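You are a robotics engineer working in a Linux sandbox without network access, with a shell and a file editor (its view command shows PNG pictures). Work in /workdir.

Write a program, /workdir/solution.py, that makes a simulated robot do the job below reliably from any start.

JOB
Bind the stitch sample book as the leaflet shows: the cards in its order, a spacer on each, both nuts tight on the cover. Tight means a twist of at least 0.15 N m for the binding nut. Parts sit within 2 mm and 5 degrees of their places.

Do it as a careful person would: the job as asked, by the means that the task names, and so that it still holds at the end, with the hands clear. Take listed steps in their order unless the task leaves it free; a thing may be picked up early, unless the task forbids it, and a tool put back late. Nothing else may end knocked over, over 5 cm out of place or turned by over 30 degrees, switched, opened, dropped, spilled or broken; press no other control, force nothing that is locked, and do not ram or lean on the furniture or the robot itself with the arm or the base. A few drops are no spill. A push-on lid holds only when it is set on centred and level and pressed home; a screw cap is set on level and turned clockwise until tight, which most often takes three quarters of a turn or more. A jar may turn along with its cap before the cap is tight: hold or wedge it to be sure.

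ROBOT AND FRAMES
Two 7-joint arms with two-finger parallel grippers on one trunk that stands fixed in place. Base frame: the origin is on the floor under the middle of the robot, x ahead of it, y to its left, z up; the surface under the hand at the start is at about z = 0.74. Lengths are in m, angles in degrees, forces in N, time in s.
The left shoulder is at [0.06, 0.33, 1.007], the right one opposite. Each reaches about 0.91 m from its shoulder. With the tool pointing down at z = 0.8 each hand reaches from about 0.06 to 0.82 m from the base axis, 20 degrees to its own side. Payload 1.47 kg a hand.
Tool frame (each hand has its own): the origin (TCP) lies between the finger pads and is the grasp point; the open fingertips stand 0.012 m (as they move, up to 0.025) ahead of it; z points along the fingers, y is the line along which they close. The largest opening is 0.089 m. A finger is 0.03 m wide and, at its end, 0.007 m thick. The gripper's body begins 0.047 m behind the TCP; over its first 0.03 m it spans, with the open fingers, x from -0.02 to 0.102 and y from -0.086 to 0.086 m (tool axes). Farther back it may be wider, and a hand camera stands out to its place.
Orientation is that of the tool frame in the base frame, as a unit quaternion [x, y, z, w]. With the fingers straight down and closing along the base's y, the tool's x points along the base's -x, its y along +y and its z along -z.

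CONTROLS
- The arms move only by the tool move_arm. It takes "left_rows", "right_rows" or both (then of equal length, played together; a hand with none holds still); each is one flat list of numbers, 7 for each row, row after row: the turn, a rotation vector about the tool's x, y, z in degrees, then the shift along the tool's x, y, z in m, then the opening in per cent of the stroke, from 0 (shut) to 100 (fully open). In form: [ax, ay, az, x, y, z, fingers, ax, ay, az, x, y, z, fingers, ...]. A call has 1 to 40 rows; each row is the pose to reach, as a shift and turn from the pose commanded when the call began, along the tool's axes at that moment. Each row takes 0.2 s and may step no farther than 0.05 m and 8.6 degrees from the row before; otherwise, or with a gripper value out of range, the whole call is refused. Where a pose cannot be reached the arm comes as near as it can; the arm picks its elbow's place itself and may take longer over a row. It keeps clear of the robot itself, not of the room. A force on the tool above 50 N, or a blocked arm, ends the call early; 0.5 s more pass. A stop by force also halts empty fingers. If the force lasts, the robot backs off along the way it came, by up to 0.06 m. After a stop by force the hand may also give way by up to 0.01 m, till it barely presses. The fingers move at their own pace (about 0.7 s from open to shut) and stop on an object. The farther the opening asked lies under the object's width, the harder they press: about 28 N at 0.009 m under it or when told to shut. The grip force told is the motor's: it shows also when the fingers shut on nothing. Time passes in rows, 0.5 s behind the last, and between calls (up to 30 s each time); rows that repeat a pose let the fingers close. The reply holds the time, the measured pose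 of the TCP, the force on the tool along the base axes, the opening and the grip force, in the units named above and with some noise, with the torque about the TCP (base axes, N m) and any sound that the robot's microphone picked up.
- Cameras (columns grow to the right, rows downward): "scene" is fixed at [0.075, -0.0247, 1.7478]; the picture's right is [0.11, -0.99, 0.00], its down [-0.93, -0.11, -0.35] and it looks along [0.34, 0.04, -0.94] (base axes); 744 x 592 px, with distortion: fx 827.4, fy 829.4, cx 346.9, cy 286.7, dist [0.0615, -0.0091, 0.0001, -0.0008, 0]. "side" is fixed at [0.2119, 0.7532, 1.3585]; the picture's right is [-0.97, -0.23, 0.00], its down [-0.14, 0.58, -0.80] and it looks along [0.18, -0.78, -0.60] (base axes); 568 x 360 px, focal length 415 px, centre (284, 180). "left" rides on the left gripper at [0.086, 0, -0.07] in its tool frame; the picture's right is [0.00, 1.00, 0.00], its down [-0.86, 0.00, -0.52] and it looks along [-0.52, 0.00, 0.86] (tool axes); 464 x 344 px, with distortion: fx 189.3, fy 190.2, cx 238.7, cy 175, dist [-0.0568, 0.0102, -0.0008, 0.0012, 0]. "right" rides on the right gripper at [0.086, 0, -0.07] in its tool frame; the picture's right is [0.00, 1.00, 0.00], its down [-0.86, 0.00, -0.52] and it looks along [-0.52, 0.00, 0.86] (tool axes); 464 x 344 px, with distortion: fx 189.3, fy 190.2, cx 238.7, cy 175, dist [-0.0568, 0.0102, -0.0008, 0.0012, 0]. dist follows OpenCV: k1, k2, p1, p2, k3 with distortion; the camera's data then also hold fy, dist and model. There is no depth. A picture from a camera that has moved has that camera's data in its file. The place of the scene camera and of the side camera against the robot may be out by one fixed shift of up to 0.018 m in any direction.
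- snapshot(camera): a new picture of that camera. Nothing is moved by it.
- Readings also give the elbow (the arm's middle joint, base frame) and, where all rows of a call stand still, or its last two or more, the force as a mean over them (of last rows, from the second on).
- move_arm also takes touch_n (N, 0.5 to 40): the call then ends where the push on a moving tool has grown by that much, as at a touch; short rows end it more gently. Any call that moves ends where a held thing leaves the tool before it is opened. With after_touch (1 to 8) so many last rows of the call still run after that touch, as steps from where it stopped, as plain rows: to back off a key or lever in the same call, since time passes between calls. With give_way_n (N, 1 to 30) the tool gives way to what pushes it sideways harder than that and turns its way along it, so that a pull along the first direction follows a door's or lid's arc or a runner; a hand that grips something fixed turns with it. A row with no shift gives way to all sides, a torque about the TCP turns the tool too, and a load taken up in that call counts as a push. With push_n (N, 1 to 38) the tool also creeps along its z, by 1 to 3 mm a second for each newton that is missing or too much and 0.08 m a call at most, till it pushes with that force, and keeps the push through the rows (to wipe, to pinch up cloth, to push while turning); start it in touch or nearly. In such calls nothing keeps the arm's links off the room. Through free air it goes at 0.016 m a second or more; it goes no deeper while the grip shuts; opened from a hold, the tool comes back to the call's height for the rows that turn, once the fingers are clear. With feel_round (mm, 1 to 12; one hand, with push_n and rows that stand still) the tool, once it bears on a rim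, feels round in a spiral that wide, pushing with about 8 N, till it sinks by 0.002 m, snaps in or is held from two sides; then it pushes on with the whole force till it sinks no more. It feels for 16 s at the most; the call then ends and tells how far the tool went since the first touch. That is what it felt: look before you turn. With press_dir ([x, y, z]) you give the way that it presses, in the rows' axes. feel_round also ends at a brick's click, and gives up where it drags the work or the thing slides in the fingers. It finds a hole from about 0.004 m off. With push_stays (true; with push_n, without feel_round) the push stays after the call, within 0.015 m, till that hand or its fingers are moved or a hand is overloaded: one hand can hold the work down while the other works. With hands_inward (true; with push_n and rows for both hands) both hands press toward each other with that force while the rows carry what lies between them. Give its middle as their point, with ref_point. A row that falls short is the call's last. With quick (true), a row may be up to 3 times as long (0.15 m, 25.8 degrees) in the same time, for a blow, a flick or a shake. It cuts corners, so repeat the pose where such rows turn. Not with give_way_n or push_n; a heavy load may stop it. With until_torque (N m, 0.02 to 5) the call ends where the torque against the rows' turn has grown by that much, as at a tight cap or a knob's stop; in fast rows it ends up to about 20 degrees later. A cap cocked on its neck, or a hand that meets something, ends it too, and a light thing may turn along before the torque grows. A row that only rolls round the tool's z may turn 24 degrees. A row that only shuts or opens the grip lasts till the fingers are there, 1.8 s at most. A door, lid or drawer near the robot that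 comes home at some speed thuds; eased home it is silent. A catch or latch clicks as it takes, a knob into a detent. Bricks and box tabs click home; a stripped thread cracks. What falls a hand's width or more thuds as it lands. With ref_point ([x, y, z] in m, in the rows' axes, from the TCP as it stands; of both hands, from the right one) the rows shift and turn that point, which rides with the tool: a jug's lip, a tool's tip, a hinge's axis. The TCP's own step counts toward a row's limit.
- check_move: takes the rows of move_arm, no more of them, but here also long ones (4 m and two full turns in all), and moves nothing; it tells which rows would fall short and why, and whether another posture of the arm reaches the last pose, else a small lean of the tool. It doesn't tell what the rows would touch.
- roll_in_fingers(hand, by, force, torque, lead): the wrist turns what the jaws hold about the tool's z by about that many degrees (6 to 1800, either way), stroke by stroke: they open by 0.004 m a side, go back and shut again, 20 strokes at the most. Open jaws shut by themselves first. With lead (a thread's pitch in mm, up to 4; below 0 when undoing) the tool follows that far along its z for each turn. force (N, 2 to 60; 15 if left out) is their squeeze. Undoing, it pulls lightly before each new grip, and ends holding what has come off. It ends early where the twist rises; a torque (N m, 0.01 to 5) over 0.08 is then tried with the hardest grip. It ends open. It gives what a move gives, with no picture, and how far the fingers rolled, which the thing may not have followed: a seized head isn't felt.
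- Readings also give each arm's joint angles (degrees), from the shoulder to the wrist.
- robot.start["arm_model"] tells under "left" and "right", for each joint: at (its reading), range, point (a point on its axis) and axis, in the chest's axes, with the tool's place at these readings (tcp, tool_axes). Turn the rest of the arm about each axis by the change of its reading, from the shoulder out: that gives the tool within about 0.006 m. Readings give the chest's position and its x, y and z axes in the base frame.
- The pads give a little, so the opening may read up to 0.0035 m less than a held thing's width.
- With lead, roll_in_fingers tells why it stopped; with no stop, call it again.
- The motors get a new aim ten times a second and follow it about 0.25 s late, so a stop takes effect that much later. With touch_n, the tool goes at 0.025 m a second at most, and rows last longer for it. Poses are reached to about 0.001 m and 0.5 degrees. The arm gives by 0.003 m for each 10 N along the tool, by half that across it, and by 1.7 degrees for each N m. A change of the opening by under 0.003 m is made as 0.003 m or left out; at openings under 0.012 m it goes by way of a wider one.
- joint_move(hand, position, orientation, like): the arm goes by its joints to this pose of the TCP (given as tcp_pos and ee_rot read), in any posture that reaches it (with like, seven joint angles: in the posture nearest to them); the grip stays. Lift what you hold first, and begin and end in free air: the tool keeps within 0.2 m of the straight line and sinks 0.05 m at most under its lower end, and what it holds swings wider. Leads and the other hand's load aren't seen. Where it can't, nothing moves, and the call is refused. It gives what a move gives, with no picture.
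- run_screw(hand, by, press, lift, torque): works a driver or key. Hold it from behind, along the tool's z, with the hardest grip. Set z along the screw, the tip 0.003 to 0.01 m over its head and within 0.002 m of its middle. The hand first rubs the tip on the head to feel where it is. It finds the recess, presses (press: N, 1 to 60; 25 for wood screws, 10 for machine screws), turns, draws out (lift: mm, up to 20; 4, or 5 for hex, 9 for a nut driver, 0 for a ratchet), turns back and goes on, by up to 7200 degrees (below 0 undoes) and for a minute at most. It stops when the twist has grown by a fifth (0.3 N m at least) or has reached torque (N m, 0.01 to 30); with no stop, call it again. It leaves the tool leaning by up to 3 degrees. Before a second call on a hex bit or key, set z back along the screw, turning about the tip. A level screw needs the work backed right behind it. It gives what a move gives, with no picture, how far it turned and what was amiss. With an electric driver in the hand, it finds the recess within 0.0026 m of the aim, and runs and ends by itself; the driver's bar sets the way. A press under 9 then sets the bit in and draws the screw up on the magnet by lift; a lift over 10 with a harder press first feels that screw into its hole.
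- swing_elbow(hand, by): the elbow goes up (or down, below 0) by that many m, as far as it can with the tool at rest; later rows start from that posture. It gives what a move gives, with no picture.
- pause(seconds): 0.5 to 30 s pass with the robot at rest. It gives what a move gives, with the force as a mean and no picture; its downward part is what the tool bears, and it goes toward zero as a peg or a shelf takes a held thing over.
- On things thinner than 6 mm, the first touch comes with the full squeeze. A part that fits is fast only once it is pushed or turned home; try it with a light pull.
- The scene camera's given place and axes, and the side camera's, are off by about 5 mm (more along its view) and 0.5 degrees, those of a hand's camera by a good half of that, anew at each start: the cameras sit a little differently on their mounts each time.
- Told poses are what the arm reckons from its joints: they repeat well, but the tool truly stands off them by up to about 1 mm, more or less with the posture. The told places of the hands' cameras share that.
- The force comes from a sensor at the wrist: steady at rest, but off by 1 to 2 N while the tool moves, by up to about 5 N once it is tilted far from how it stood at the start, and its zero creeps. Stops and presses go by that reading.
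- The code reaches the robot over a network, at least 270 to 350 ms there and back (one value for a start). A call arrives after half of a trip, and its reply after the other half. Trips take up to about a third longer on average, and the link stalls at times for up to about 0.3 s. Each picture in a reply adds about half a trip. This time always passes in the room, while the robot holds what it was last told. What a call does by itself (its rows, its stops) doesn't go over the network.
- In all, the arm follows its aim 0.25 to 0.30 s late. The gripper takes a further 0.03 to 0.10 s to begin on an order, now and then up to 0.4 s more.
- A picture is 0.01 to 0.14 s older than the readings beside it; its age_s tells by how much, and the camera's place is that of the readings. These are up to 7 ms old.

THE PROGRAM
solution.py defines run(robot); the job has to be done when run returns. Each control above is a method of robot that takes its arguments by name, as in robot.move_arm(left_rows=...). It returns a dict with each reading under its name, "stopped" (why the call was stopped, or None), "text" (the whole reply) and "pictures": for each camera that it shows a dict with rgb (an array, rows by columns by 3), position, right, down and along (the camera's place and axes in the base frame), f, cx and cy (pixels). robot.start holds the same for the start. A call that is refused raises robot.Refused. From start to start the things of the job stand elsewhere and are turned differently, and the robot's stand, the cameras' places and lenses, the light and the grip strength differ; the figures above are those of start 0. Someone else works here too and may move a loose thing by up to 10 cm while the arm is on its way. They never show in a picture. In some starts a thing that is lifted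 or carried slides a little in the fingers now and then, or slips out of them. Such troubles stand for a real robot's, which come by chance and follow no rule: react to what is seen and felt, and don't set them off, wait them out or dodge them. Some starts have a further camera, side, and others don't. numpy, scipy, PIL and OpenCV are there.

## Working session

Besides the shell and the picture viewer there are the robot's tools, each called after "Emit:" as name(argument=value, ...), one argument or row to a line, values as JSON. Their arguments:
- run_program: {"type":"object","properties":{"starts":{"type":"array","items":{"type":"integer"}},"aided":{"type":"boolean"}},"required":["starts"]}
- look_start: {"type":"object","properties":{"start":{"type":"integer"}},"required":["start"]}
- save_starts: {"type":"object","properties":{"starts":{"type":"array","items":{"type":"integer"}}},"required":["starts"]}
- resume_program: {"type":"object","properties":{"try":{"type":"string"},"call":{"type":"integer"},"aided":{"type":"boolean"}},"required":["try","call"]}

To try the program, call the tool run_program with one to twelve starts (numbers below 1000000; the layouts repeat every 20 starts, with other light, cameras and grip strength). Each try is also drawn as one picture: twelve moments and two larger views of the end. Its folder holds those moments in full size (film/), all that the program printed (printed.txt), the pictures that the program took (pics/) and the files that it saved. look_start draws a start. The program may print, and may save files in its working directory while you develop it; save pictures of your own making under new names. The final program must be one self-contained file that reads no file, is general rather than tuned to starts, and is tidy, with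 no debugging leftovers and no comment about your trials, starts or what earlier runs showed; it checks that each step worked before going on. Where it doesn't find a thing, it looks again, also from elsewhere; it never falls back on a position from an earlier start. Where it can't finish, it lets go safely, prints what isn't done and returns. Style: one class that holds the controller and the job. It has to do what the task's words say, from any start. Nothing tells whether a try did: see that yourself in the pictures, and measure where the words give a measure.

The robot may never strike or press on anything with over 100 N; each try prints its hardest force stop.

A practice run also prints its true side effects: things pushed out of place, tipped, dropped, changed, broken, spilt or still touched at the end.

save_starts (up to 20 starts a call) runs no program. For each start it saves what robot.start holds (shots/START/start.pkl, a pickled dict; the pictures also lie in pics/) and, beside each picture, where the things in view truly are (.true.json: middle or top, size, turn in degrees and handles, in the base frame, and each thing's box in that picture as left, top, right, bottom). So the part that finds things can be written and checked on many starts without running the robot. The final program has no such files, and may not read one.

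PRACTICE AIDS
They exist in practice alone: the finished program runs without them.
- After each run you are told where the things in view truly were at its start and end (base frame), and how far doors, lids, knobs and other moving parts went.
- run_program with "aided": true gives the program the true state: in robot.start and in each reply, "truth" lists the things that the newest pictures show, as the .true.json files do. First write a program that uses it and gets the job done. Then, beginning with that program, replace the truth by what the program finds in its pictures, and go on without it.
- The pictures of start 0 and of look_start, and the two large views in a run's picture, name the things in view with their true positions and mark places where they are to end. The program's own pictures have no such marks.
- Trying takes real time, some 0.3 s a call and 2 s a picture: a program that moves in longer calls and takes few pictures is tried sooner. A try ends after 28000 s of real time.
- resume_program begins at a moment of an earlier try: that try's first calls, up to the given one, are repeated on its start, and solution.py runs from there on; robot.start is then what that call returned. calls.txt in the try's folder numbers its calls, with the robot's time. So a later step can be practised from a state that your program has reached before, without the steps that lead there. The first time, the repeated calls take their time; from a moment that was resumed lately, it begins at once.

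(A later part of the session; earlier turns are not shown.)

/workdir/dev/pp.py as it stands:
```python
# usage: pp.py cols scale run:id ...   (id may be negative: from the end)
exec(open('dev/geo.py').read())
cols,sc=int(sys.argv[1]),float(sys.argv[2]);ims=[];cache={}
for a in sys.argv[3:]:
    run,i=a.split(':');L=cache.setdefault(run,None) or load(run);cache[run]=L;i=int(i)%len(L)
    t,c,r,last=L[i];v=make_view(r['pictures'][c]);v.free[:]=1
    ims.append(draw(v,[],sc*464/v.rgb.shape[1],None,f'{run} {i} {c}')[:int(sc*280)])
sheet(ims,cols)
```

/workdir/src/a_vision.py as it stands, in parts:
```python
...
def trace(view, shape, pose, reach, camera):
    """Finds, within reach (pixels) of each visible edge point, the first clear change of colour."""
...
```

Emit:
run_program(
  starts=[0,2,4,6,7,8,10,11,12,13,15,18],
)

```text
start 0: the program ran to its end; ended at 2176 s after 1207 calls; force stops 0; side effects: none; picture: runs/026_start0/film.png
truly, at the start (base frame, m): sample card middle [0.348, -0.275, 0.758], turned -90.0 degrees; spacer strip middle [0.38, 0.12, 0.756], turned 0.0 degrees; sample card middle [0.548, 0.295, 0.758], turned -90.0 degrees; spacer strip middle [0.38, 0.065, 0.756], turned 0.0 degrees; sample card middle [0.548, -0.275, 0.758], turned -90.0 degrees; spacer strip middle [0.38, 0.01, 0.756], turned 0.0 degrees; sample card middle [0.348, 0.295, 0.758], turned -90.0 degrees; spacer strip middle [0.38, -0.045, 0.756], turned 0.0 degrees; sample card middle [0.448, 0.295, 0.758], turned -90.0 degrees; spacer strip middle [0.38, -0.1, 0.756], turned 0.0 degrees; front cover middle [0.448, -0.275, 0.756], turned -90.0 degrees; binding nut middle [0.604, 0.235, 0.752], turned -105.0 degrees; binding nut middle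 [0.335, -0.134, 0.752], turned -99.0 degrees; book parts board middle [0.448, 0.01, 0.747], turned -90.0 degrees; sample book leaflet middle [0.747, -0.022, 0.873], turned -90.0 degrees; back cover middle [0.523, 0.01, 0.768], turned -90.0 degrees
truly, at the end (base frame, m): sample card middle [0.524, 0.01, 0.753], turned -90.0 degrees; spacer strip middle [0.544, 0.01, 0.76], turned -91.0 degrees; sample card middle [0.523, 0.01, 0.759], turned -91.0 degrees; spacer strip middle [0.543, 0.01, 0.772], turned -91.0 degrees; sample card middle [0.524, 0.01, 0.765], turned -90.0 degrees; spacer strip middle [0.543, 0.01, 0.778], turned -90.0 degrees; sample card middle [0.524, 0.01, 0.771], turned -91.0 degrees; spacer strip middle [0.543, 0.009, 0.766], turned -90.0 degrees; sample card middle [0.524, 0.01, 0.777], turned -90.0 degrees; spacer strip middle [0.543, 0.009, 0.754], turned 90.0 degrees; front cover middle [0.524, 0.009, 0.781], turned -90.0 degrees; binding nut middle [0.543, -0.041, 0.789], turned -66.0 degrees; binding nut middle [0.525, -0.109, 0.752], turned 67.0 degrees
EXP upend 0 zz 1.00 t696
EXP upend 1 zz 0.00 t733
EXP upend 2 zz -1.00 t780
Stopped because a nut would not go down its post. Not done: the second nut, trying the first nut again.
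wall 3412.828119277954 epoch 1798180637.4742513

start 2: the program ran to its end; ended at 1215 s after 545 calls; force stops 0; side effects: none; picture: runs/026_start2/film.png
truly, at the start (base frame, m): sample card middle [0.398, -0.375, 0.758], turned -90.0 degrees; spacer strip middle [0.43, 0.02, 0.756], turned 0.0 degrees; sample card middle [0.598, 0.195, 0.758], turned -90.0 degrees; spacer strip middle [0.43, -0.035, 0.756], turned 0.0 degrees; sample card middle [0.598, -0.375, 0.758], turned -90.0 degrees; spacer strip middle [0.43, -0.09, 0.756], turned 0.0 degrees; sample card middle [0.398, 0.195, 0.758], turned -90.0 degrees; spacer strip middle [0.43, -0.145, 0.756], turned 0.0 degrees; sample card middle [0.498, 0.195, 0.758], turned -90.0 degrees; spacer strip middle [0.43, -0.2, 0.756], turned 0.0 degrees; front cover middle [0.498, -0.375, 0.756], turned -90.0 degrees; binding nut middle [0.665, 0.117, 0.749], turned 150.0 degrees; binding nut middle [0.398, -0.257, 0.752], turned 63.0 degrees; book parts board middle [0.498, -0.09, 0.747], turned -90.0 degrees; back cover middle [0.573, -0.09, 0.768], turned -90.0 degrees; sample book leaflet middle [0.821, -0.174, 0.873], turned -91.0 degrees
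truly, at the end (base frame, m): sample card middle [0.574, -0.089, 0.753], turned -91.0 degrees; spacer strip middle [0.593, -0.089, 0.76], turned -90.0 degrees; sample card middle [0.574, -0.089, 0.759], turned -91.0 degrees; spacer strip middle [0.593, -0.089, 0.778], turned -90.0 degrees; sample card middle [0.573, -0.09, 0.765], turned -90.0 degrees; spacer strip middle [0.593, -0.09, 0.772], turned -90.0 degrees; sample card middle [0.574, -0.089, 0.771], turned -90.0 degrees; spacer strip middle [0.594, -0.09, 0.766], turned -90.0 degrees; sample card middle [0.574, -0.089, 0.777], turned -90.0 degrees; spacer strip middle [0.594, -0.089, 0.754], turned 89.0 degrees; front cover middle [0.574, -0.089, 0.781], turned -91.0 degrees; binding nut middle [0.593, -0.14, 0.789], turned 111.0 degrees; binding nut middle [0.594, -0.04, 0.789], turned -70.0 degrees; book parts board middle [0.498, -0.09, 0.747], turned -90.0 degrees
EXP upend 0 zz 1.00 t632
EXP upend 1 zz -0.00 t680
EXP upend 2 zz -1.00 t718
The book is bound and both nuts are tight.
wall 2060.1964399814606 epoch 1798180669.4312727

start 4: the program ran to its end; ended at 1307 s after 703 calls; force stops 0; side effects: none; picture: runs/026_start4/film.png
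truly, at the start (base frame, m): sample card middle [0.298, -0.375, 0.758], turned -90.0 degrees; spacer strip middle [0.33, 0.02, 0.756], turned 0.0 degrees; sample card middle [0.498, 0.195, 0.758], turned -90.0 degrees; spacer strip middle [0.33, -0.035, 0.756], turned 0.0 degrees; sample card middle [0.498, -0.375, 0.758], turned -90.0 degrees; spacer strip middle [0.33, -0.09, 0.756], turned 0.0 degrees; sample card middle [0.298, 0.195, 0.758], turned -90.0 degrees; spacer strip middle [0.33, -0.145, 0.756], turned 0.0 degrees; sample card middle [0.398, 0.195, 0.758], turned -90.0 degrees; spacer strip middle [0.33, -0.2, 0.756], turned 0.0 degrees; front cover middle [0.398, -0.375, 0.756], turned -90.0 degrees; binding nut middle [0.566, 0.14, 0.747], turned -35.0 degrees; binding nut middle [0.33, -0.27, 0.752], turned 144.0 degrees; book parts board middle [0.398, -0.09, 0.747], turned -90.0 degrees; back cover middle [0.473, -0.09, 0.768], turned -90.0 degrees; sample book leaflet middle [0.716, -0.14, 0.873], turned -80.0 degrees
truly, at the end (base frame, m): sample card middle [0.473, -0.09, 0.753], turned -90.0 degrees; spacer strip middle [0.493, -0.09, 0.76], turned -89.0 degrees; sample card middle [0.473, -0.09, 0.759], turned -90.0 degrees; spacer strip middle [0.493, -0.09, 0.772], turned -89.0 degrees; sample card middle [0.473, -0.09, 0.765], turned -89.0 degrees; spacer strip middle [0.493, -0.09, 0.778], turned -89.0 degrees; sample card middle [0.473, -0.09, 0.771], turned -90.0 degrees; spacer strip middle [0.493, -0.09, 0.766], turned -89.0 degrees; sample card middle [0.473, -0.09, 0.777], turned -89.0 degrees; spacer strip middle [0.493, -0.09, 0.754], turned -90.0 degrees; front cover middle [0.473, -0.09, 0.781], turned -89.0 degrees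; binding nut middle [0.493, -0.14, 0.789], turned 23.0 degrees; binding nut middle [0.434, -0.207, 0.757], turned 84.0 degrees; book parts board middle [0.398, -0.09, 0.747], turned -90.0 degrees; back cover middle [0.473, -0.09, 0.768], turned -90.0 degrees; sample book leaflet middle [0.716, -0.14, 0.873], turned -80.0 degrees
EXP upend 0 zz 1.00 t759
EXP upend 1 zz -1.00 t801
Stopped because a nut would not go down its post. Not done: the second nut, trying the first nut again.
wall 2095.022222995758 epoch 1798180668.2786698

start 6: the program ran to its end; ended at 1294 s after 590 calls; force stops 0; side effects: none; picture: runs/026_start6/film.png
truly, at the start (base frame, m): sample card middle [0.348, -0.425, 0.758], turned -90.0 degrees; spacer strip middle [0.38, -0.03, 0.756], turned 0.0 degrees; sample card middle [0.548, 0.145, 0.758], turned -90.0 degrees; spacer strip middle [0.38, -0.085, 0.756], turned 0.0 degrees; sample card middle [0.548, -0.425, 0.758], turned -90.0 degrees; spacer strip middle [0.38, -0.14, 0.756], turned 0.0 degrees; sample card middle [0.348, 0.145, 0.758], turned -90.0 degrees; spacer strip middle [0.38, -0.195, 0.756], turned 0.0 degrees; sample card middle [0.448, 0.145, 0.758], turned -90.0 degrees; spacer strip middle [0.38, -0.25, 0.756], turned 0.0 degrees; front cover middle [0.448, -0.425, 0.756], turned -90.0 degrees; binding nut middle [0.614, -0.168, 0.749], turned 149.0 degrees; binding nut middle [0.591, -0.265, 0.752], turned 125.0 degrees; book parts board middle [0.448, -0.14, 0.747], turned -90.0 degrees; back cover middle [0.523, -0.14, 0.768], turned -90.0 degrees; sample book leaflet middle [0.765, -0.169, 0.873], turned -82.0 degrees
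truly, at the end (base frame, m): sample card middle [0.523, -0.14, 0.753], turned -90.0 degrees; spacer strip middle [0.543, -0.14, 0.772], turned 90.0 degrees; sample card middle [0.524, -0.14, 0.759], turned -90.0 degrees; spacer strip middle [0.544, -0.139, 0.778], turned 90.0 degrees; sample card middle [0.523, -0.139, 0.765], turned -90.0 degrees; spacer strip middle [0.543, -0.14, 0.766], turned 91.0 degrees; sample card middle [0.524, -0.14, 0.771], turned -90.0 degrees; spacer strip middle [0.544, -0.139, 0.76], turned -90.0 degrees; sample card middle [0.524, -0.14, 0.777], turned -90.0 degrees; spacer strip middle [0.544, -0.14, 0.754], turned 90.0 degrees; front cover middle [0.524, -0.139, 0.781], turned -90.0 degrees; binding nut middle [0.543, -0.09, 0.789], turned -25.0 degrees; binding nut middle [0.544, -0.19, 0.789], turned 154.0 degrees; book parts board middle [0.448, -0.139, 0.747], turned -90.0 degrees; back cover middle [0.524, -0.14, 0.768], turned -90.0 degrees; teal stitched napkin middle [0.636, 0.452, 0.741], its own corners [[0.768, 0.331, 0.741], [0.759, 0.575, 0.742], [0.512, 0.568, 0.741], [0.521, 0.325, 0.743]], 100% lying open
EXP upend 0 zz 1.00 t684
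EXP upend 1 zz 0.74 t723
EXP upend 2 zz -1.00 t767
The book is bound and both nuts are tight.
wall 2246.9159667491913 epoch 1798180720.6412282

start 7: the program ran to its end; ended at 1246 s after 544 calls; force stops 0; side effects: none; picture: runs/026_start7/film.png
truly, at the start (base frame, m): sample card middle [0.398, -0.325, 0.758], turned -90.0 degrees; spacer strip middle [0.43, 0.07, 0.756], turned 0.0 degrees; sample card middle [0.598, 0.245, 0.758], turned -90.0 degrees; spacer strip middle [0.43, 0.015, 0.756], turned 0.0 degrees; sample card middle [0.598, -0.325, 0.758], turned -90.0 degrees; spacer strip middle [0.43, -0.04, 0.756], turned 0.0 degrees; sample card middle [0.398, 0.245, 0.758], turned -90.0 degrees; spacer strip middle [0.43, -0.095, 0.756], turned 0.0 degrees; sample card middle [0.498, 0.245, 0.758], turned -90.0 degrees; spacer strip middle [0.43, -0.15, 0.756], turned 0.0 degrees; front cover middle [0.498, -0.325, 0.756], turned -90.0 degrees; binding nut middle [0.638, 0.103, 0.752], turned 37.0 degrees; binding nut middle [0.646, -0.213, 0.752], turned 67.0 degrees; book parts board middle [0.498, -0.04, 0.747], turned -90.0 degrees; back cover middle [0.573, -0.04, 0.768], turned -90.0 degrees
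truly, at the end (base frame, m): sample card middle [0.573, -0.04, 0.753], turned -90.0 degrees; spacer strip middle [0.594, -0.039, 0.76], turned -89.0 degrees; sample card middle [0.573, -0.039, 0.759], turned -90.0 degrees; spacer strip middle [0.594, -0.039, 0.772], turned -90.0 degrees; sample card middle [0.574, -0.039, 0.765], turned -89.0 degrees; spacer strip middle [0.594, -0.039, 0.778], turned -90.0 degrees; sample card middle [0.574, -0.039, 0.771], turned -90.0 degrees; spacer strip middle [0.594, -0.039, 0.766], turned 91.0 degrees; sample card middle [0.574, -0.039, 0.777], turned -90.0 degrees; spacer strip middle [0.594, -0.039, 0.754], turned 90.0 degrees; front cover middle [0.574, -0.039, 0.781], turned -90.0 degrees; binding nut middle [0.594, 0.01, 0.789], turned -43.0 degrees; binding nut middle [0.594, -0.09, 0.789], turned -70.0 degrees
The book is bound and both nuts are tight.
wall 2203.6361076831818 epoch 1798180638.3751276

start 8: the program ran to its end; ended at 1176 s after 509 calls; force stops 0; side effects: none; picture: runs/026_start8/film.png
truly, at the start (base frame, m): sample card middle [0.398, -0.325, 0.758], turned -90.0 degrees; spacer strip middle [0.43, 0.07, 0.756], turned 0.0 degrees; sample card middle [0.598, 0.245, 0.758], turned -90.0 degrees; spacer strip middle [0.43, 0.015, 0.756], turned 0.0 degrees; sample card middle [0.598, -0.325, 0.758], turned -90.0 degrees; spacer strip middle [0.43, -0.04, 0.756], turned 0.0 degrees; sample card middle [0.398, 0.245, 0.758], turned -90.0 degrees; spacer strip middle [0.43, -0.095, 0.756], turned 0.0 degrees; sample card middle [0.498, 0.245, 0.758], turned -90.0 degrees; spacer strip middle [0.43, -0.15, 0.756], turned 0.0 degrees; front cover middle [0.498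, -0.325, 0.756], turned -90.0 degrees; binding nut middle [0.631, 0.108, 0.752], turned 89.0 degrees; binding nut middle [0.324, -0.025, 0.746], turned 64.0 degrees; book parts board middle [0.498, -0.04, 0.747], turned -90.0 degrees; back cover middle [0.573, -0.04, 0.768], turned -90.0 degrees; sample book leaflet middle [0.808, -0.119, 0.873], turned -93.0 degrees
truly, at the end (base frame, m): sample card middle [0.574, -0.041, 0.753], turned -90.0 degrees; spacer strip middle [0.593, -0.04, 0.76], turned 90.0 degrees; sample card middle [0.573, -0.04, 0.759], turned -90.0 degrees; spacer strip middle [0.593, -0.04, 0.772], turned 90.0 degrees; sample card middle [0.574, -0.041, 0.765], turned -91.0 degrees; spacer strip middle [0.593, -0.041, 0.778], turned -90.0 degrees; sample card middle [0.573, -0.04, 0.771], turned -90.0 degrees; spacer strip middle [0.593, -0.041, 0.766], turned -91.0 degrees; sample card middle [0.574, -0.04, 0.777], turned -90.0 degrees; spacer strip middle [0.593, -0.041, 0.754], turned -90.0 degrees; front cover middle [0.574, -0.041, 0.781], turned -90.0 degrees; binding nut middle [0.594, 0.009, 0.789], turned 108.0 degrees; binding nut middle [0.593, -0.091, 0.789], turned 18.0 degrees
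EXP upend 0 zz 1.00 t800
EXP upend 1 zz -0.00 t837
EXP upend 2 zz -0.00 t872
EXP upend 3 zz 1.00 t912
EXP upend 4 zz 0.00 t946
EXP upend 5 zz -0.00 t998
The book is bound and both nuts are tight.
wall 2082.091164588928 epoch 1798180720.0027666

start 10: the program ran to its end; ended at 942 s after 432 calls; force stops 0; side effects: none; picture: runs/026_start10/film.png
truly, at the start (base frame, m): sample card middle [0.348, -0.275, 0.758], turned -90.0 degrees; spacer strip middle [0.38, 0.12, 0.756], turned 0.0 degrees; sample card middle [0.548, 0.295, 0.758], turned -90.0 degrees; spacer strip middle [0.38, 0.065, 0.756], turned 0.0 degrees; sample card middle [0.548, -0.275, 0.758], turned -90.0 degrees; spacer strip middle [0.38, 0.01, 0.756], turned 0.0 degrees; sample card middle [0.348, 0.295, 0.758], turned -90.0 degrees; spacer strip middle [0.38, -0.045, 0.756], turned 0.0 degrees; sample card middle [0.448, 0.295, 0.758], turned -90.0 degrees; spacer strip middle [0.38, -0.1, 0.756], turned 0.0 degrees; front cover middle [0.448, -0.275, 0.756], turned -90.0 degrees; binding nut middle [0.619, 0.073, 0.747], turned 120.0 degrees; binding nut middle [0.587, -0.142, 0.752], turned 41.0 degrees; book parts board middle [0.448, 0.01, 0.747], turned -90.0 degrees; back cover middle [0.523, 0.01, 0.768], turned -90.0 degrees
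truly, at the end (base frame, m): sample card middle [0.524, 0.009, 0.753], turned -90.0 degrees; spacer strip middle [0.545, 0.01, 0.76], turned -90.0 degrees; sample card middle [0.523, 0.01, 0.759], turned -90.0 degrees; spacer strip middle [0.543, 0.01, 0.772], turned -90.0 degrees; sample card middle [0.523, 0.009, 0.765], turned -90.0 degrees; spacer strip middle [0.544, 0.01, 0.778], turned -90.0 degrees; sample card middle [0.524, 0.01, 0.771], turned -90.0 degrees; spacer strip middle [0.544, 0.01, 0.766], turned 90.0 degrees; sample card middle [0.523, 0.01, 0.777], turned -90.0 degrees; spacer strip middle [0.544, 0.009, 0.754], turned 90.0 degrees; front cover middle [0.524, 0.009, 0.781], turned -90.0 degrees; binding nut middle [0.544, 0.059, 0.789], turned 83.0 degrees; binding nut middle [0.544, -0.041, 0.789], turned -27.0 degrees
The book is bound and both nuts are tight.
wall 1806.1053178310394 epoch 1798180717.8923264

start 11: the program ran to its end; ended at 849 s after 384 calls; force stops 0; side effects: none; picture: runs/026_start11/film.png
truly, at the start (base frame, m): sample card middle [0.348, -0.325, 0.758], turned -90.0 degrees; spacer strip middle [0.38, 0.07, 0.756], turned 0.0 degrees; sample card middle [0.548, 0.245, 0.758], turned -90.0 degrees; spacer strip middle [0.38, 0.015, 0.756], turned 0.0 degrees; sample card middle [0.548, -0.325, 0.758], turned -90.0 degrees; spacer strip middle [0.38, -0.04, 0.756], turned 0.0 degrees; sample card middle [0.348, 0.245, 0.758], turned -90.0 degrees; spacer strip middle [0.38, -0.095, 0.756], turned 0.0 degrees; sample card middle [0.448, 0.245, 0.758], turned -90.0 degrees; spacer strip middle [0.38, -0.15, 0.756], turned 0.0 degrees; front cover middle [0.448, -0.325, 0.756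], turned -90.0 degrees; binding nut middle [0.622, 0.147, 0.746], turned 120.0 degrees; binding nut middle [0.591, -0.217, 0.752], turned 46.0 degrees; book parts board middle [0.448, -0.04, 0.747], turned -90.0 degrees; back cover middle [0.523, -0.04, 0.768], turned -90.0 degrees
truly, at the end (base frame, m): sample card middle [0.523, -0.041, 0.753], turned -90.0 degrees; spacer strip middle [0.543, -0.041, 0.76], turned 90.0 degrees; sample card middle [0.524, -0.041, 0.759], turned -91.0 degrees; spacer strip middle [0.543, -0.041, 0.772], turned 89.0 degrees; sample card middle [0.523, -0.041, 0.765], turned -90.0 degrees; spacer strip middle [0.543, -0.04, 0.778], turned 90.0 degrees; sample card middle [0.524, -0.04, 0.771], turned -90.0 degrees; spacer strip middle [0.543, -0.041, 0.766], turned 89.0 degrees; sample card middle [0.523, -0.041, 0.777], turned -90.0 degrees; spacer strip middle [0.543, -0.041, 0.754], turned 90.0 degrees; front cover middle [0.523, -0.041, 0.781], turned -91.0 degrees; binding nut middle [0.544, 0.01, 0.789], turned 62.0 degrees; binding nut middle [0.543, -0.09, 0.789], turned -2.0 degrees; teal stitched napkin middle [0.636, 0.552, 0.741], its own corners [[0.768, 0.431, 0.741], [0.759, 0.675, 0.742], [0.512, 0.668, 0.741], [0.521, 0.425, 0.743]], 100% lying open
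The book is bound and both nuts are tight.
wall 1698.9932174682617 epoch 1798180721.0653996

start 12: the program ran to its end; ended at 1210 s after 570 calls; force stops 0; side effects: none; picture: runs/026_start12/film.png
truly, at the start (base frame, m): sample card middle [0.398, -0.275, 0.758], turned -90.0 degrees; spacer strip middle [0.43, 0.12, 0.756], turned 0.0 degrees; sample card middle [0.598, 0.295, 0.758], turned -90.0 degrees; spacer strip middle [0.43, 0.065, 0.756], turned 0.0 degrees; sample card middle [0.598, -0.275, 0.758], turned -90.0 degrees; spacer strip middle [0.43, 0.01, 0.756], turned 0.0 degrees; sample card middle [0.398, 0.295, 0.758], turned -90.0 degrees; spacer strip middle [0.43, -0.045, 0.756], turned 0.0 degrees; sample card middle [0.498, 0.295, 0.758], turned -90.0 degrees; spacer strip middle [0.43, -0.1, 0.756], turned 0.0 degrees; front cover middle [0.498, -0.275, 0.756], turned -90.0 degrees; binding nut middle [0.652, 0.027, 0.752], turned -78.0 degrees; binding nut middle [0.641, -0.159, 0.752], turned 105.0 degrees; book parts board middle [0.498, 0.01, 0.747], turned -90.0 degrees; back cover middle [0.573, 0.01, 0.768], turned -90.0 degrees; sample book leaflet middle [0.796, 0.077, 0.873], turned -87.0 degrees
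truly, at the end (base frame, m): sample card middle [0.574, 0.011, 0.753], turned -90.0 degrees; spacer strip middle [0.594, 0.01, 0.76], turned 90.0 degrees; sample card middle [0.574, 0.011, 0.759], turned -90.0 degrees; spacer strip middle [0.593, 0.01, 0.772], turned 90.0 degrees; sample card middle [0.573, 0.01, 0.765], turned -90.0 degrees; spacer strip middle [0.594, 0.011, 0.778], turned -90.0 degrees; sample card middle [0.573, 0.011, 0.771], turned -90.0 degrees; spacer strip middle [0.593, 0.01, 0.766], turned 90.0 degrees; sample card middle [0.574, 0.011, 0.777], turned -90.0 degrees; spacer strip middle [0.593, 0.01, 0.754], turned 90.0 degrees; front cover middle [0.574, 0.011, 0.781], turned -90.0 degrees; binding nut middle [0.619, 0.131, 0.757], turned 90.0 degrees; binding nut middle [0.593, -0.039, 0.789], turned -159.0 degrees
EXP upend 0 zz 1.00 t872
EXP upend 1 zz 1.00 t904
Stopped because a nut is nowhere to be seen. Not done: the second nut, trying the first nut again.
wall 2188.730262041092 epoch 1798180638.4605649

start 13: the program ran to its end; ended at 934 s after 434 calls; force stops 0; side effects: none; picture: runs/026_start13/film.png
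truly, at the start (base frame, m): sample card middle [0.298, -0.225, 0.758], turned -90.0 degrees; spacer strip middle [0.33, 0.17, 0.756], turned 0.0 degrees; sample card middle [0.498, 0.345, 0.758], turned -90.0 degrees; spacer strip middle [0.33, 0.115, 0.756], turned 0.0 degrees; sample card middle [0.498, -0.225, 0.758], turned -90.0 degrees; spacer strip middle [0.33, 0.06, 0.756], turned 0.0 degrees; sample card middle [0.298, 0.345, 0.758], turned -90.0 degrees; spacer strip middle [0.33, 0.005, 0.756], turned 0.0 degrees; sample card middle [0.398, 0.345, 0.758], turned -90.0 degrees; spacer strip middle [0.33, -0.05, 0.756], turned 0.0 degrees; front cover middle [0.398, -0.225, 0.756], turned -90.0 degrees; binding nut middle [0.596, 0.272, 0.746], turned -10.0 degrees; binding nut middle [0.523, -0.104, 0.752], turned -172.0 degrees; back cover middle [0.473, 0.06, 0.768], turned -90.0 degrees; book parts board middle [0.398, 0.06, 0.747], turned -90.0 degrees; sample book leaflet middle [0.722, 0.018, 0.873], turned -88.0 degrees
truly, at the end (base frame, m): sample card middle [0.473, 0.061, 0.753], turned -90.0 degrees; spacer strip middle [0.492, 0.062, 0.76], turned 90.0 degrees; sample card middle [0.473, 0.061, 0.759], turned -90.0 degrees; spacer strip middle [0.492, 0.061, 0.772], turned 90.0 degrees; sample card middle [0.472, 0.062, 0.765], turned -90.0 degrees; spacer strip middle [0.492, 0.062, 0.778], turned 90.0 degrees; sample card middle [0.473, 0.062, 0.771], turned -90.0 degrees; spacer strip middle [0.493, 0.062, 0.766], turned -90.0 degrees; sample card middle [0.472, 0.061, 0.777], turned -90.0 degrees; spacer strip middle [0.493, 0.061, 0.754], turned -90.0 degrees; front cover middle [0.473, 0.062, 0.781], turned -91.0 degrees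; binding nut middle [0.492, 0.011, 0.789], turned -54.0 degrees; binding nut middle [0.514, -0.059, 0.757], turned -90.0 degrees; book parts board middle [0.398, 0.06, 0.747], turned -90.0 degrees; back cover middle [0.472, 0.061, 0.768], turned -90.0 degrees
EXP upend 0 zz 1.00 t593
EXP upend 1 zz -0.00 t640
EXP upend 2 zz -1.00 t683
Stopped because a nut is nowhere to be seen. Not done: the second nut, trying the first nut again.
wall 1774.649990081787 epoch 1798180638.2210846

start 15: the program ran to its end; ended at 1005 s after 438 calls; force stops 0; side effects: none; picture: runs/026_start15/film.png
truly, at the start (base frame, m): sample card middle [0.298, -0.325, 0.758], turned -90.0 degrees; spacer strip middle [0.33, 0.07, 0.756], turned 0.0 degrees; sample card middle [0.498, 0.245, 0.758], turned -90.0 degrees; spacer strip middle [0.33, 0.015, 0.756], turned 0.0 degrees; sample card middle [0.498, -0.325, 0.758], turned -90.0 degrees; spacer strip middle [0.33, -0.04, 0.756], turned 0.0 degrees; sample card middle [0.298, 0.245, 0.758], turned -90.0 degrees; spacer strip middle [0.33, -0.095, 0.756], turned 0.0 degrees; sample card middle [0.398, 0.245, 0.758], turned -90.0 degrees; spacer strip middle [0.33, -0.15, 0.756], turned 0.0 degrees; front cover middle [0.398, -0.325, 0.756], turned -90.0 degrees; binding nut middle [0.588, -0.023, 0.746], turned 124.0 degrees; binding nut middle [0.568, -0.143, 0.747], turned 78.0 degrees; back cover middle [0.473, -0.04, 0.768], turned -90.0 degrees; sample book leaflet middle [0.718, -0.04, 0.873], turned -90.0 degrees; book parts board middle [0.398, -0.04, 0.747], turned -90.0 degrees
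truly, at the end (base frame, m): sample card middle [0.474, -0.04, 0.753], turned -90.0 degrees; spacer strip middle [0.494, -0.039, 0.76], turned 90.0 degrees; sample card middle [0.474, -0.04, 0.759], turned -90.0 degrees; spacer strip middle [0.494, -0.039, 0.772], turned 90.0 degrees; sample card middle [0.474, -0.04, 0.765], turned -90.0 degrees; spacer strip middle [0.494, -0.039, 0.778], turned 90.0 degrees; sample card middle [0.474, -0.04, 0.771], turned -90.0 degrees; spacer strip middle [0.494, -0.04, 0.766], turned -90.0 degrees; sample card middle [0.474, -0.039, 0.777], turned -90.0 degrees; spacer strip middle [0.494, -0.04, 0.754], turned -90.0 degrees; front cover middle [0.474, -0.04, 0.781], turned -90.0 degrees; binding nut middle [0.494, -0.09, 0.789], turned 20.0 degrees; binding nut middle [0.494, 0.01, 0.789], turned 72.0 degrees; teal stitched napkin middle [0.586, 0.552, 0.741], its own corners [[0.718, 0.431, 0.741], [0.709, 0.675, 0.742], [0.462, 0.668, 0.741], [0.471, 0.424, 0.743]], 100% lying open; book parts board middle [0.398, -0.04, 0.747], turned -90.0 degrees
The book is bound and both nuts are tight.
wall 1899.4133660793304 epoch 1798180669.190838

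start 18: the program ran to its end; ended at 909 s after 420 calls; force stops 0; side effects: none; picture: runs/026_start18/film.png
truly, at the start (base frame, m): sample card middle [0.448, -0.275, 0.758], turned -90.0 degrees; spacer strip middle [0.48, 0.12, 0.756], turned 0.0 degrees; sample card middle [0.648, 0.295, 0.758], turned -90.0 degrees; spacer strip middle [0.48, 0.065, 0.756], turned 0.0 degrees; sample card middle [0.648, -0.275, 0.758], turned -90.0 degrees; spacer strip middle [0.48, 0.01, 0.756], turned 0.0 degrees; sample card middle [0.448, 0.295, 0.758], turned -90.0 degrees; spacer strip middle [0.48, -0.045, 0.756], turned 0.0 degrees; sample card middle [0.548, 0.295, 0.758], turned -90.0 degrees; spacer strip middle [0.48, -0.1, 0.756], turned 0.0 degrees; front cover middle [0.548, -0.275, 0.756], turned -90.0 degrees; binding nut middle [0.714, 0.033, 0.75], turned -117.0 degrees; binding nut middle [0.679, -0.161, 0.752], turned -21.0 degrees; book parts board middle [0.548, 0.01, 0.747], turned -90.0 degrees; back cover middle [0.623, 0.01, 0.768], turned -90.0 degrees
truly, at the end (base frame, m): sample card middle [0.624, 0.01, 0.753], turned -90.0 degrees; spacer strip middle [0.644, 0.01, 0.76], turned -90.0 degrees; sample card middle [0.623, 0.01, 0.759], turned -90.0 degrees; spacer strip middle [0.644, 0.01, 0.772], turned -90.0 degrees; sample card middle [0.624, 0.01, 0.765], turned -90.0 degrees; spacer strip middle [0.644, 0.01, 0.778], turned -90.0 degrees; sample card middle [0.624, 0.01, 0.771], turned -90.0 degrees; spacer strip middle [0.644, 0.01, 0.766], turned -90.0 degrees; sample card middle [0.623, 0.01, 0.777], turned -90.0 degrees; spacer strip middle [0.644, 0.01, 0.754], turned -90.0 degrees; front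 cover middle [0.624, 0.01, 0.781], turned -90.0 degrees; binding nut middle [0.644, 0.06, 0.789], turned 105.0 degrees; binding nut middle [0.644, -0.04, 0.789], turned -82.0 degrees
The book is bound and both nuts are tight.
wall 1808.8480579853058 epoch 1798180667.5251005
```

```bash
cd /workdir; cat > dev/ct.sh <<'EOF'
#!/bin/bash
# ct.sh run startpattern nlines width
awk "/$2/{c=1} c" runs/$1/trace.txt | awk '/ PIC /{p=$3} !/^   #/{if ($0 ~ /^(weight|stroke|UNW|hole|jig|survey (card|front|spacer) 1 \(\))/) next; print "p"p" "$0}' | cut -c1-${4:-150} | head -${3:-100}
EOF
chmod +x dev/ct.sh; dev/ct.sh 026_start0 "STAGE stacked" 110 140
```

```text
p STAGE stacked 681.2 1174 312
p55 survey nut 3 ((0.71 [336.4 -132.8 761.0 | -0.23 -0.02 0.00] 0))
p55 plan (right True False 0.1589  [0.0 0.0 17.9 | -0.00 -0.00 90.00])
p58 survey nut 3 ((0.84 [336.3 -132.8 761.0 | -0.22 -0.07 0.00] 0))
p58 EXP upend 0 zz 1.00 t696
p58 aside [153.5 -160.0 11.6 | -125.84 -16.61 113.04]
p61 survey nut 3 ((0.38 [362.7 -151.1 754.3 | 89.97 -2.12 -2.12] 90))
p61 EXP upend 1 zz 0.00 t733
p61 aside [120.0 -39.4 11.2 | -5.70 0.14 0.05]
p64 survey nut 3 ((0.63 [482.3 -109.1 749.5 | 179.69 0.00 0.01] 0))
p64 EXP upend 2 zz -1.00 t780
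p67 survey nut 3 ((0.69 [603.8 235.1 760.8 | 0.05 -0.06 0.00] 0))
p67 plan (left True True 1.348 A [0.0 0.0 17.9 | -0.09 0.01 -90.00])
p70 survey nut 3 ((0.63 [519.5 198.1 759.1 | 0.13 -0.11 0.00] 0))
p70 plan (left False False 0.5303  [-0.0 0.0 17.9 | -0.00 0.00 -90.00])
p73 survey nut 3 ((0.7 [520.6 198.3 760.4 | 0.18 -0.09 0.00] 0))
p73 plan (left True False 0.2811  [0.0 0.0 17.9 | -0.00 0.00 -90.00])
p74 nut [-0.2 -0.1 0.0 | -0.00 -0.00 -0.00]
p74 DROPPING 20 t831
p74 INJECTED drop at row 4 of 6
p75 nut False
p78 survey nut 3 ((0.51 [540.2 41.8 797.5 | 0.04 -0.02 0.00] 0))
p78 plan (left True True -13.66 A [0.0 0.0 17.9 | -0.05 -0.02 -90.00])
p78 aside [-120.0 -0.0 10.0 | -0.10 -0.00 179.84]
p81 survey nut 3 ((0.68 [522.7 130.0 760.4 | -0.01 -0.04 0.00] 0))
p81 plan (left True False 0.3039  [0.0 -0.0 17.9 | -0.00 0.00 -90.00])
p82 nut [-0.1 -0.3 0.0 | 0.00 0.00 -0.00]
p83 nut [-0.0 -0.0 0.0 | 0.00 0.00 0.00]
p83 post [0.4 -0.3 0.0 | 0.00 0.00 0.00]
p83 on tip 0.3002
p83 nut height -0.4 True
p86 survey nut 3 ((0.66 [482.4 -108.7 749.3 | 179.70 0.00 0.26] 0))
p86 plan (right True True 1.985 AS [-1.4 -2.4 -27.9 | 79.34 -137.42 16.60])
p86 aside [120.0 -33.5 13.3 | -93.85 24.95 22.51]
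p89 survey nut 3 ((0.45 [491.2 -108.1 757.3 | 69.26 69.38 69.34] 90))
p89 plan (right True True 1.383 A [0.0 21.9 -4.0 | -69.31 69.31 69.27])
p89 aside [120.0 -34.1 13.3 | -0.17 97.97 150.76]
p92 survey nut 3 ((0.79 [473.9 -108.4 760.9 | 0.00 -0.09 0.00] 0))
p92 plan (right True False 0.2719  [-0.0 0.0 17.9 | -0.00 -0.00 90.00])
p93 nut [0.2 0.1 0.0 | -0.00 -0.00 0.00]
p94 nut [0.0 -0.0 -0.0 | 0.00 -0.00 -0.00]
p94 post [-0.5 -0.8 0.0 | 0.00 0.00 0.00]
p94 on tip 21.1
p95 nut [-0.0 -0.0 0.0 | 0.00 -0.00 0.00]
p95 post [-0.6 -0.8 0.0 | 0.00 0.00 0.00]
p95 on tip 23.1
p96 nut [0.0 0.0 0.0 | -0.00 -0.00 -0.00]
p96 post [-0.6 -0.7 0.0 | 0.00 0.00 0.00]
p96 on tip 22.9
p97 nut [0.0 0.0 -0.0 | 0.00 0.00 0.00]
p97 post [-1.0 -0.9 0.0 | 0.00 0.00 0.00]
p97 on tip 22.3
p98 nut [-0.0 -0.0 0.0 | 0.00 -0.00 -0.00]
p98 post [-0.9 -0.9 0.0 | 0.00 0.00 0.00]
p98 on tip 21.7
p99 nut [-0.0 -0.0 0.0 | 0.00 -0.00 -0.00]
p99 post [-0.8 -1.1 0.0 | 0.00 0.00 0.00]
p99 on tip 20.2
p99 aside [120.0 -0.0 10.0 | -0.00 0.00 -90.00]
p102 survey nut 3 ((0.8 [524.5 -108.1 760.9 | -0.25 -0.05 0.00] 0))
p102 plan (right True False 0.313  [0.0 0.0 17.9 | -0.00 -0.00 90.00])
p103 nut [0.6 0.1 0.0 | -0.00 -0.00 0.00]
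p104 nut [0.0 0.1 0.0 | 0.00 -0.00 0.00]
p104 post [-0.7 -0.8 0.0 | 0.00 0.00 0.00]
p104 on tip 23.1
p105 nut [-0.0 0.0 0.0 | 0.00 0.00 -0.00]
p105 post [-0.6 -0.8 0.0 | 0.00 0.00 0.00]
p105 on tip 24.1
p106 nut [0.0 -0.1 0.0 | 0.00 0.00 0.00]
p106 post [-0.5 -0.8 0.0 | 0.00 0.00 0.00]
p106 on tip 20.6
p107 nut [0.0 0.0 0.0 | 0.00 0.00 -0.00]
p107 post [-0.5 -1.0 0.0 | 0.00 0.00 0.00]
p107 on tip 23.7
p108 nut [0.0 -0.0 0.0 | 0.00 0.00 0.00]
p108 post [-0.7 -0.8 0.0 | 0.00 0.00 0.00]
p108 on tip 25
p109 nut [-0.0 0.1 0.0 | -0.00 -0.00 0.00]
p109 post [-0.7 -0.8 0.0 | 0.00 0.00 0.00]
p109 on tip 23
p109 aside [120.0 -0.0 10.0 | -0.00 0.00 -90.00]
p112 survey nut 3 ((0.76 [524.1 -107.9 761.2 | -0.11 -0.07 0.00] 0))
p112 plan (right True False 0.3127  [0.0 0.0 17.9 | -0.00 -0.00 90.00])
p113 nut [0.2 0.1 0.0 | 0.00 0.00 0.00]
p114 nut [0.1 0.0 0.0 | -0.00 0.00 0.00]
p114 post [-0.7 -0.9 0.0 | 0.00 0.00 0.00]
p114 on tip 22.9
p115 nut [0.0 0.0 0.0 | -0.00 0.00 0.00]
p115 post [-0.5 -0.8 0.0 | 0.00 0.00 0.00]
p115 on tip 22.8
p116 nut [0.0 -0.0 0.0 | 0.00 -0.00 -0.00]
p116 post [-0.6 -0.9 0.0 | 0.00 0.00 0.00]
p116 on tip 23.1
p117 nut [-0.0 0.0 0.0 | -0.00 0.00 0.00]
p117 post [-0.7 -1.1 0.0 | 0.00 0.00 0.00]
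p117 on tip 21.9
p118 nut [-0.0 -0.0 0.0 | 0.00 -0.00 -0.00]
p118 post [-0.8 -0.9 0.0 | 0.00 0.00 0.00]
p118 on tip 21.4
p119 nut [0.0 0.0 0.0 | -0.00 -0.00 0.00]
p119 post [-0.8 -0.7 0.0 | 0.00 0.00 0.00]
p119 on tip 23.7
p119 aside [120.0 -0.0 10.0 | -0.00 0.00 -90.00]
p122 survey nut 3 ((0.79 [523.7 -108.2 760.6 | -0.14 -0.14 0.00] 0))
p122 plan (right True False 0.3122  [0.0 0.0 17.9 | -0.00 -0.00 90.00])
p123 nut [0.3 0.1 0.0 | 0.00 0.00 -0.00]
p124 nut [0.0 0.0 0.0 | -0.00 -0.00 -0.00]
p124 post [-0.6 -0.8 0.0 | 0.00 0.00 0.00]
p124 on tip 21.8
p125 nut [-0.0 0.0 -0.0 | 0.00 -0.00 0.00]
```

```bash
cd /workdir; dev/ct.sh 026_start4 "STAGE stacked" 110 140
```

```text
p STAGE stacked 743.3 1209 333
p67 survey nut 3 ((0.85 [328.7 -269.3 761.0 | -0.17 -0.03 0.00] 0))
p67 plan (right True False 0.1095  [0.0 0.0 17.9 | -0.00 -0.00 90.00])
p70 survey nut 3 ((0.83 [328.6 -269.3 761.1 | -0.24 -0.03 0.00] 0))
p70 EXP upend 0 zz 1.00 t759
p70 aside [160.0 -113.5 11.6 | -95.26 12.56 11.37]
p73 survey nut 3 ((0.75 [343.3 -243.6 748.5 | 179.90 -0.00 -0.06] 0))
p73 EXP upend 1 zz -1.00 t801
p76 survey nut 3 ((0.63 [342.8 -243.7 747.4 | 179.68 0.00 0.38] 0))
p76 plan (left False True 1.687 A [-0.0 0.0 17.9 | -0.01 -0.11 -90.00])
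p79 survey nut 3 ((0.69 [566.2 139.4 755.0 | 0.01 0.13 0.00] 0))
p79 plan (left True True 1.339 A [-0.0 0.0 17.9 | 0.09 -0.11 -90.00])
p79 aside [-120.0 -0.0 10.0 | 0.07 -0.00 -180.00]
p82 survey nut 3 ((0.69 [472.2 28.7 760.5 | 0.12 0.08 0.00] 0))
p82 plan (left True False 0.3096  [0.0 0.0 17.9 | -0.00 0.00 -90.00])
p83 nut [-0.4 -0.0 0.0 | -0.00 -0.00 -0.00]
p84 nut [-0.1 0.0 0.0 | 0.00 0.00 -0.00]
p84 post [0.2 -0.5 0.0 | 0.00 0.00 0.00]
p84 on tip 0.5011
p84 nut height -0.3 True
p87 survey nut 3 ((0.66 [342.6 -244.0 747.6 | 179.75 0.00 0.25] 0))
p87 plan (right True True 1.436 AS [-5.0 -8.6 -26.6 | 79.32 -137.39 16.66])
p90 survey nut 3 ((0.67 [345.8 -245.5 747.4 | 179.55 0.00 0.72] 1))
p90 plan (right True True 1.77 AS [-2.4 -9.6 -26.8 | 97.52 -127.25 20.62])
p93 survey nut 3 ((0.68 [342.9 -235.6 747.6 | 179.56 0.00 0.60] 1))
p93 plan (right True True 2.045 AS [-4.9 -8.5 -26.7 | 79.44 -137.66 16.61])
p93 aside [120.0 -33.5 13.3 | -93.97 25.23 22.12]
p96 survey nut 3 ((0.75 [442.5 -208.4 752.6 | 72.09 64.32 64.56] 90))
p96 plan (right True True 1.304 A [0.0 21.9 -3.9 | -69.13 69.14 69.37])
p99 survey nut 3 ((0.82 [444.8 -208.3 748.7 | 71.97 65.00 64.95] 90))
p99 plan (right True True 1.892 A [-0.0 21.9 -4.0 | -75.77 58.14 58.09])
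p102 survey nut 3 ((0.73 [442.8 -208.3 752.4 | 71.62 65.07 65.34] 90))
p102 plan (right True True 2.142 A [0.0 21.4 -8.5 | -77.86 77.87 63.30])
p105 survey nut 3 ((0.76 [442.7 -208.2 752.4 | 71.63 65.10 65.33] 90))
p105 plan (right True True 2.5 A [0.0 21.9 -3.9 | -75.58 -57.98 -58.19])
p108 survey nut 3 ((0.82 [444.1 -208.3 749.5 | 72.21 64.68 64.58] 90))
p108 plan (right True True 2.907 A [-0.0 21.9 -4.0 | -69.35 69.34 69.24])
p111 survey nut 3 ((0.81 [443.8 -208.3 750.4 | 71.97 64.73 64.85] 90))
p111 plan (right True True 3.267 AS [0.0 22.6 0.8 | -60.29 60.30 74.58])
p114 survey nut 3 ((0.76 [442.8 -208.2 752.3 | 71.62 64.99 65.31] 90))
p114 plan (right True True 3.626 A [1.2 21.4 -8.3 | -82.85 66.92 51.02])
p117 survey nut 3 ((0.77 [442.8 -208.3 752.4 | 71.65 64.99 65.28] 90))
p117 plan (right True True 3.937 A [-1.2 21.4 -8.3 | -82.89 -66.92 -51.03])
p120 survey nut 3 ((0.78 [442.7 -208.3 752.5 | 71.61 65.12 65.37] 90))
p120 plan (right True True 4.315 A [-1.2 21.4 0.5 | -67.87 48.88 64.63])
p123 survey nut 3 ((0.84 [443.6 -208.3 750.7 | 72.12 64.58 64.63] 90))
p123 plan (right True True 4.689 A [0.0 21.9 -4.0 | -75.70 58.09 58.12])
p126 survey nut 3 ((0.72 [441.3 -208.7 756.2 | 34.32 28.64 65.99] 42))
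p126 plan (right True True 4.577 A [-1.3 14.6 12.2 | -37.41 26.10 76.30])
p129 survey nut 3 ((0.75 [442.7 -208.3 752.5 | 71.68 65.05 65.27] 90))
p129 plan (right True True 5.241 A [0.0 21.4 -8.5 | -77.89 77.90 63.28])
p132 survey nut 3 ((0.77 [442.6 -208.3 752.5 | 71.82 64.65 64.96] 90))
p132 plan (right True True 5.548 A [1.2 21.4 0.5 | -67.84 -48.84 -64.67])
p132 Stopped because a nut would not go down its post. Not done: the second nut, trying the first nut again.
p132 wall 2095.022222995758 epoch 1798180668.2786698
```

```bash
cd /workdir; awk '/PIC 93 /{c=1} c' runs/026_start0/trace.txt | head -22 | cut -c1-300; awk '/PIC 96 /{c=1} c' runs/026_start4/trace.txt | head -12 | cut -c1-200;  python3 dev/pp.py 3 1.2 026_start4:94 026_start4:95 026_start4:96 026_start12:-20 026_start13:-20 026_start0:94
```

```text
   #494 PIC 93 right
hole 10.388016
nut [0.2 0.1 0.0 | -0.00 -0.00 0.00]
   #495 t1075 w1906 r n6 (0.474 -0.1087 0.8379) y90 j78 e[-0.2 0.1 0.1 | -0.06 0.06 0.06] F(-0.2 -0.9 -0.5) Tz0.01 g22.0/14    
   #496 t1078 w1910 r n5 (0.5428 -0.0262 0.8465) y90 j106 e[-1.1 -1.0 -0.5 | -0.32 0.00 0.08] F(-0.2 -0.8 -0.6) Tz0.01 g22.0/14    
   #497 PIC 94 right
hole 9.99687
nut [0.0 -0.0 -0.0 | 0.00 -0.00 -0.00]
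post [-0.5 -0.8 0.0 | 0.00 0.00 0.00]
   #498 t1079 w1913 r n5 (0.5427 -0.0261 0.8465) y90 j106 e[-86.4 -5.0 -0.4 | -0.32 0.00 0.08] F(-0.5 -0.7 -0.5) Tz0.01 g22.0/14  ASTRAY  ['right hand out of reach, approached as far as the arm can: row 1 (row 1: joint 6 at its end (1 is at the shoulder); short by 0.03 m and 0.0 degrees)']
   #499 t1080 w1915 r n20 (0.5415 -0.0248 0.8458) y90 j106 e[-85.1 -6.2 -17.1 | -0.16 0.00 0.08] F(-0.4 -0.5 -0.7) Tz0.00 g22.0/13  ASTRAY  ['right hand out of reach, approached as far as the arm can: row 1 (row 1: joint 6 at its end (1 is at the shoulder); short by 0.003 m and 0.0 degrees)']
   #500 t1082 w1919 r n40 (0.5396 -0.0195 0.8438) y90 j108 e[-40.1 -5.1 -13.0 | -0.33 0.08 -0.04] F(-0.4 -0.9 -0.7) Tz0.01 g22.0/14 {'touch_n': 3} ASTRAY  ['right hand out of reach, approached as far as the arm can: row 7 (row 7: joint 6 at its end (1 is at the shoulder); short by 0.004 m and 0.0 de
on tip 21.1
   #501 t1084 w1921 r n6 (0.5392 -0.0176 0.8439) y90 j108 e[-77.9 -4.3 1.4 | -0.49 0.16 -0.00] F(-0.6 -0.8 -0.7) Tz0.01 g22.0/14  ASTRAY  ['right hand out of reach, approached as far as the arm can: row 1 (row 1: joint 6 at its end (1 is at the shoulder); short by 0.025 m and 0.0 degrees)']
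   #502 t1085 w1924 r n3 (0.5419 -0.0268 0.8461) y90 j105 e[-1.7 -1.9 -0.1 | -0.00 0.16 -0.00] F(-0.2 -0.6 -0.8) Tz0.00 g22.0/14    
   #503 PIC 95 right
hole 9.7843685
nut [-0.0 -0.0 0.0 | 0.00 -0.00 0.00]
post [-0.6 -0.8 0.0 | 0.00 0.00 0.00]
   #504 t1087 w1927 r n5 (0.5418 -0.0267 0.8461) y90 j105 e[-86.9 -5.8 -0.1 | -0.00 0.16 -0.00] F(-0.2 -0.8 -0.6) Tz0.00 g22.0/15  ASTRAY  ['right hand out of reach, approached as far as the arm can: row 1 (row 1: joint 6 at its end (1 is at the shoulder); short by 0.03 m and 0.0 degrees)']
   #505 t1088 w1929 r n20 (0.541 -0.0233 0.8459) y90 j108 e[-83.5 -6.6 -17.2 | -0.16 0.16 -0.00] F(-0.1 -0.6 -0.5) Tz0.01 g22.0/14  ASTRAY  ['right hand out of reach, approached as far as the arm can: row 2 (row 2: joint 6 at its end (1 is at the shoulder); short by 0.007 m and 0.0 degrees)']
   #506 t1090 w1933 r n40 (0.5401 -0.0176 0.8458) y90 j105 e[-39.4 -4.4 -15.2 | -0.74 0.25 -0.00] F(-0.2 -0.4 -0.6) Tz0.01 g22.0/14 {'touch_n': 3} ASTRAY  ['right hand out of reach, approached as far as the arm can: row 7 (row 7: joint 6 at its end (1 is at the shoulder); short by 0.003 m and 1.0 de
   #501 PIC 96 right
survey card 1 ()
survey nut 3 ((0.75 [442.5 -208.4 752.6 | 72.09 64.32 64.56] 90))
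plan (right True True 1.304 A [0.0 21.9 -3.9 | -69.13 69.14 69.37])
   #502 t1087 w1833 r n30 (0.3692 -0.2103 0.8007) y-0 j92 e[63.7 -16.5 36.7 | -87.24 8.85 144.91] F(0.2 0 0.2) Tz-0.02 g38.0/0  ASTRAY  ["right hand out of reach, approached as far as the arm can: row
   #503 t1088 w1834 r n8 (0.3692 -0.2103 0.8007) y-0 j92 e[-185.8 90.7 -43.9 | -0.00 0.00 0.00] F(0.2 0 0.2) Tz-0.01 g38.0/0  ASTRAY  ["right hand out of reach, approached as far as the arm can: row 1
   #504 t1089 w1836 r n30 (0.3692 -0.2103 0.8007) y-0 j92 e[63.7 -16.5 36.7 | -87.24 8.85 144.91] F(0.3 -0.1 0.2) Tz0.00 g38.0/0  ASTRAY  ["right hand out of reach, approached as far as the arm can: r
   #505 t1090 w1837 r n7 (0.3692 -0.2103 0.8007) y-0 j92 e[0.0 0.0 69.2 | -0.00 0.00 -0.00] F(0.3 0.1 0.2) Tz-0.02 g38.0/0  ASTRAY  ["right hand out of reach, approached as far as the arm can: row 1 (
   #506 t1092 w1838 r n22 (0.3692 -0.2103 0.8007) y-0 j92 e[34.1 -73.3 47.5 | -46.81 46.81 81.01] F(0.1 0.1 0.2) Tz-0.03 g88.7/0  ASTRAY  ["right hand out of reach, approached as far as the arm can: r
   #507 t1093 w1839 r n8 (0.3692 -0.2103 0.8007) y-0 j92 e[-185.8 90.7 -43.9 | -0.00 0.00 0.00] F(0.2 0.1 0.2) Tz-0.02 g88.7/0  ASTRAY  ["right hand out of reach, approached as far as the arm can: row
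   #508 t1094 w1841 r n22 (0.3692 -0.2103 0.8007) y-0 j92 e[34.1 -73.3 47.5 | -46.81 46.81 81.01] F(0.2 -0.1 0.1) Tz0.00 g88.7/0  ASTRAY  ["right hand out of reach, approached as far as the arm can: r
   #509 PIC 97 right
```

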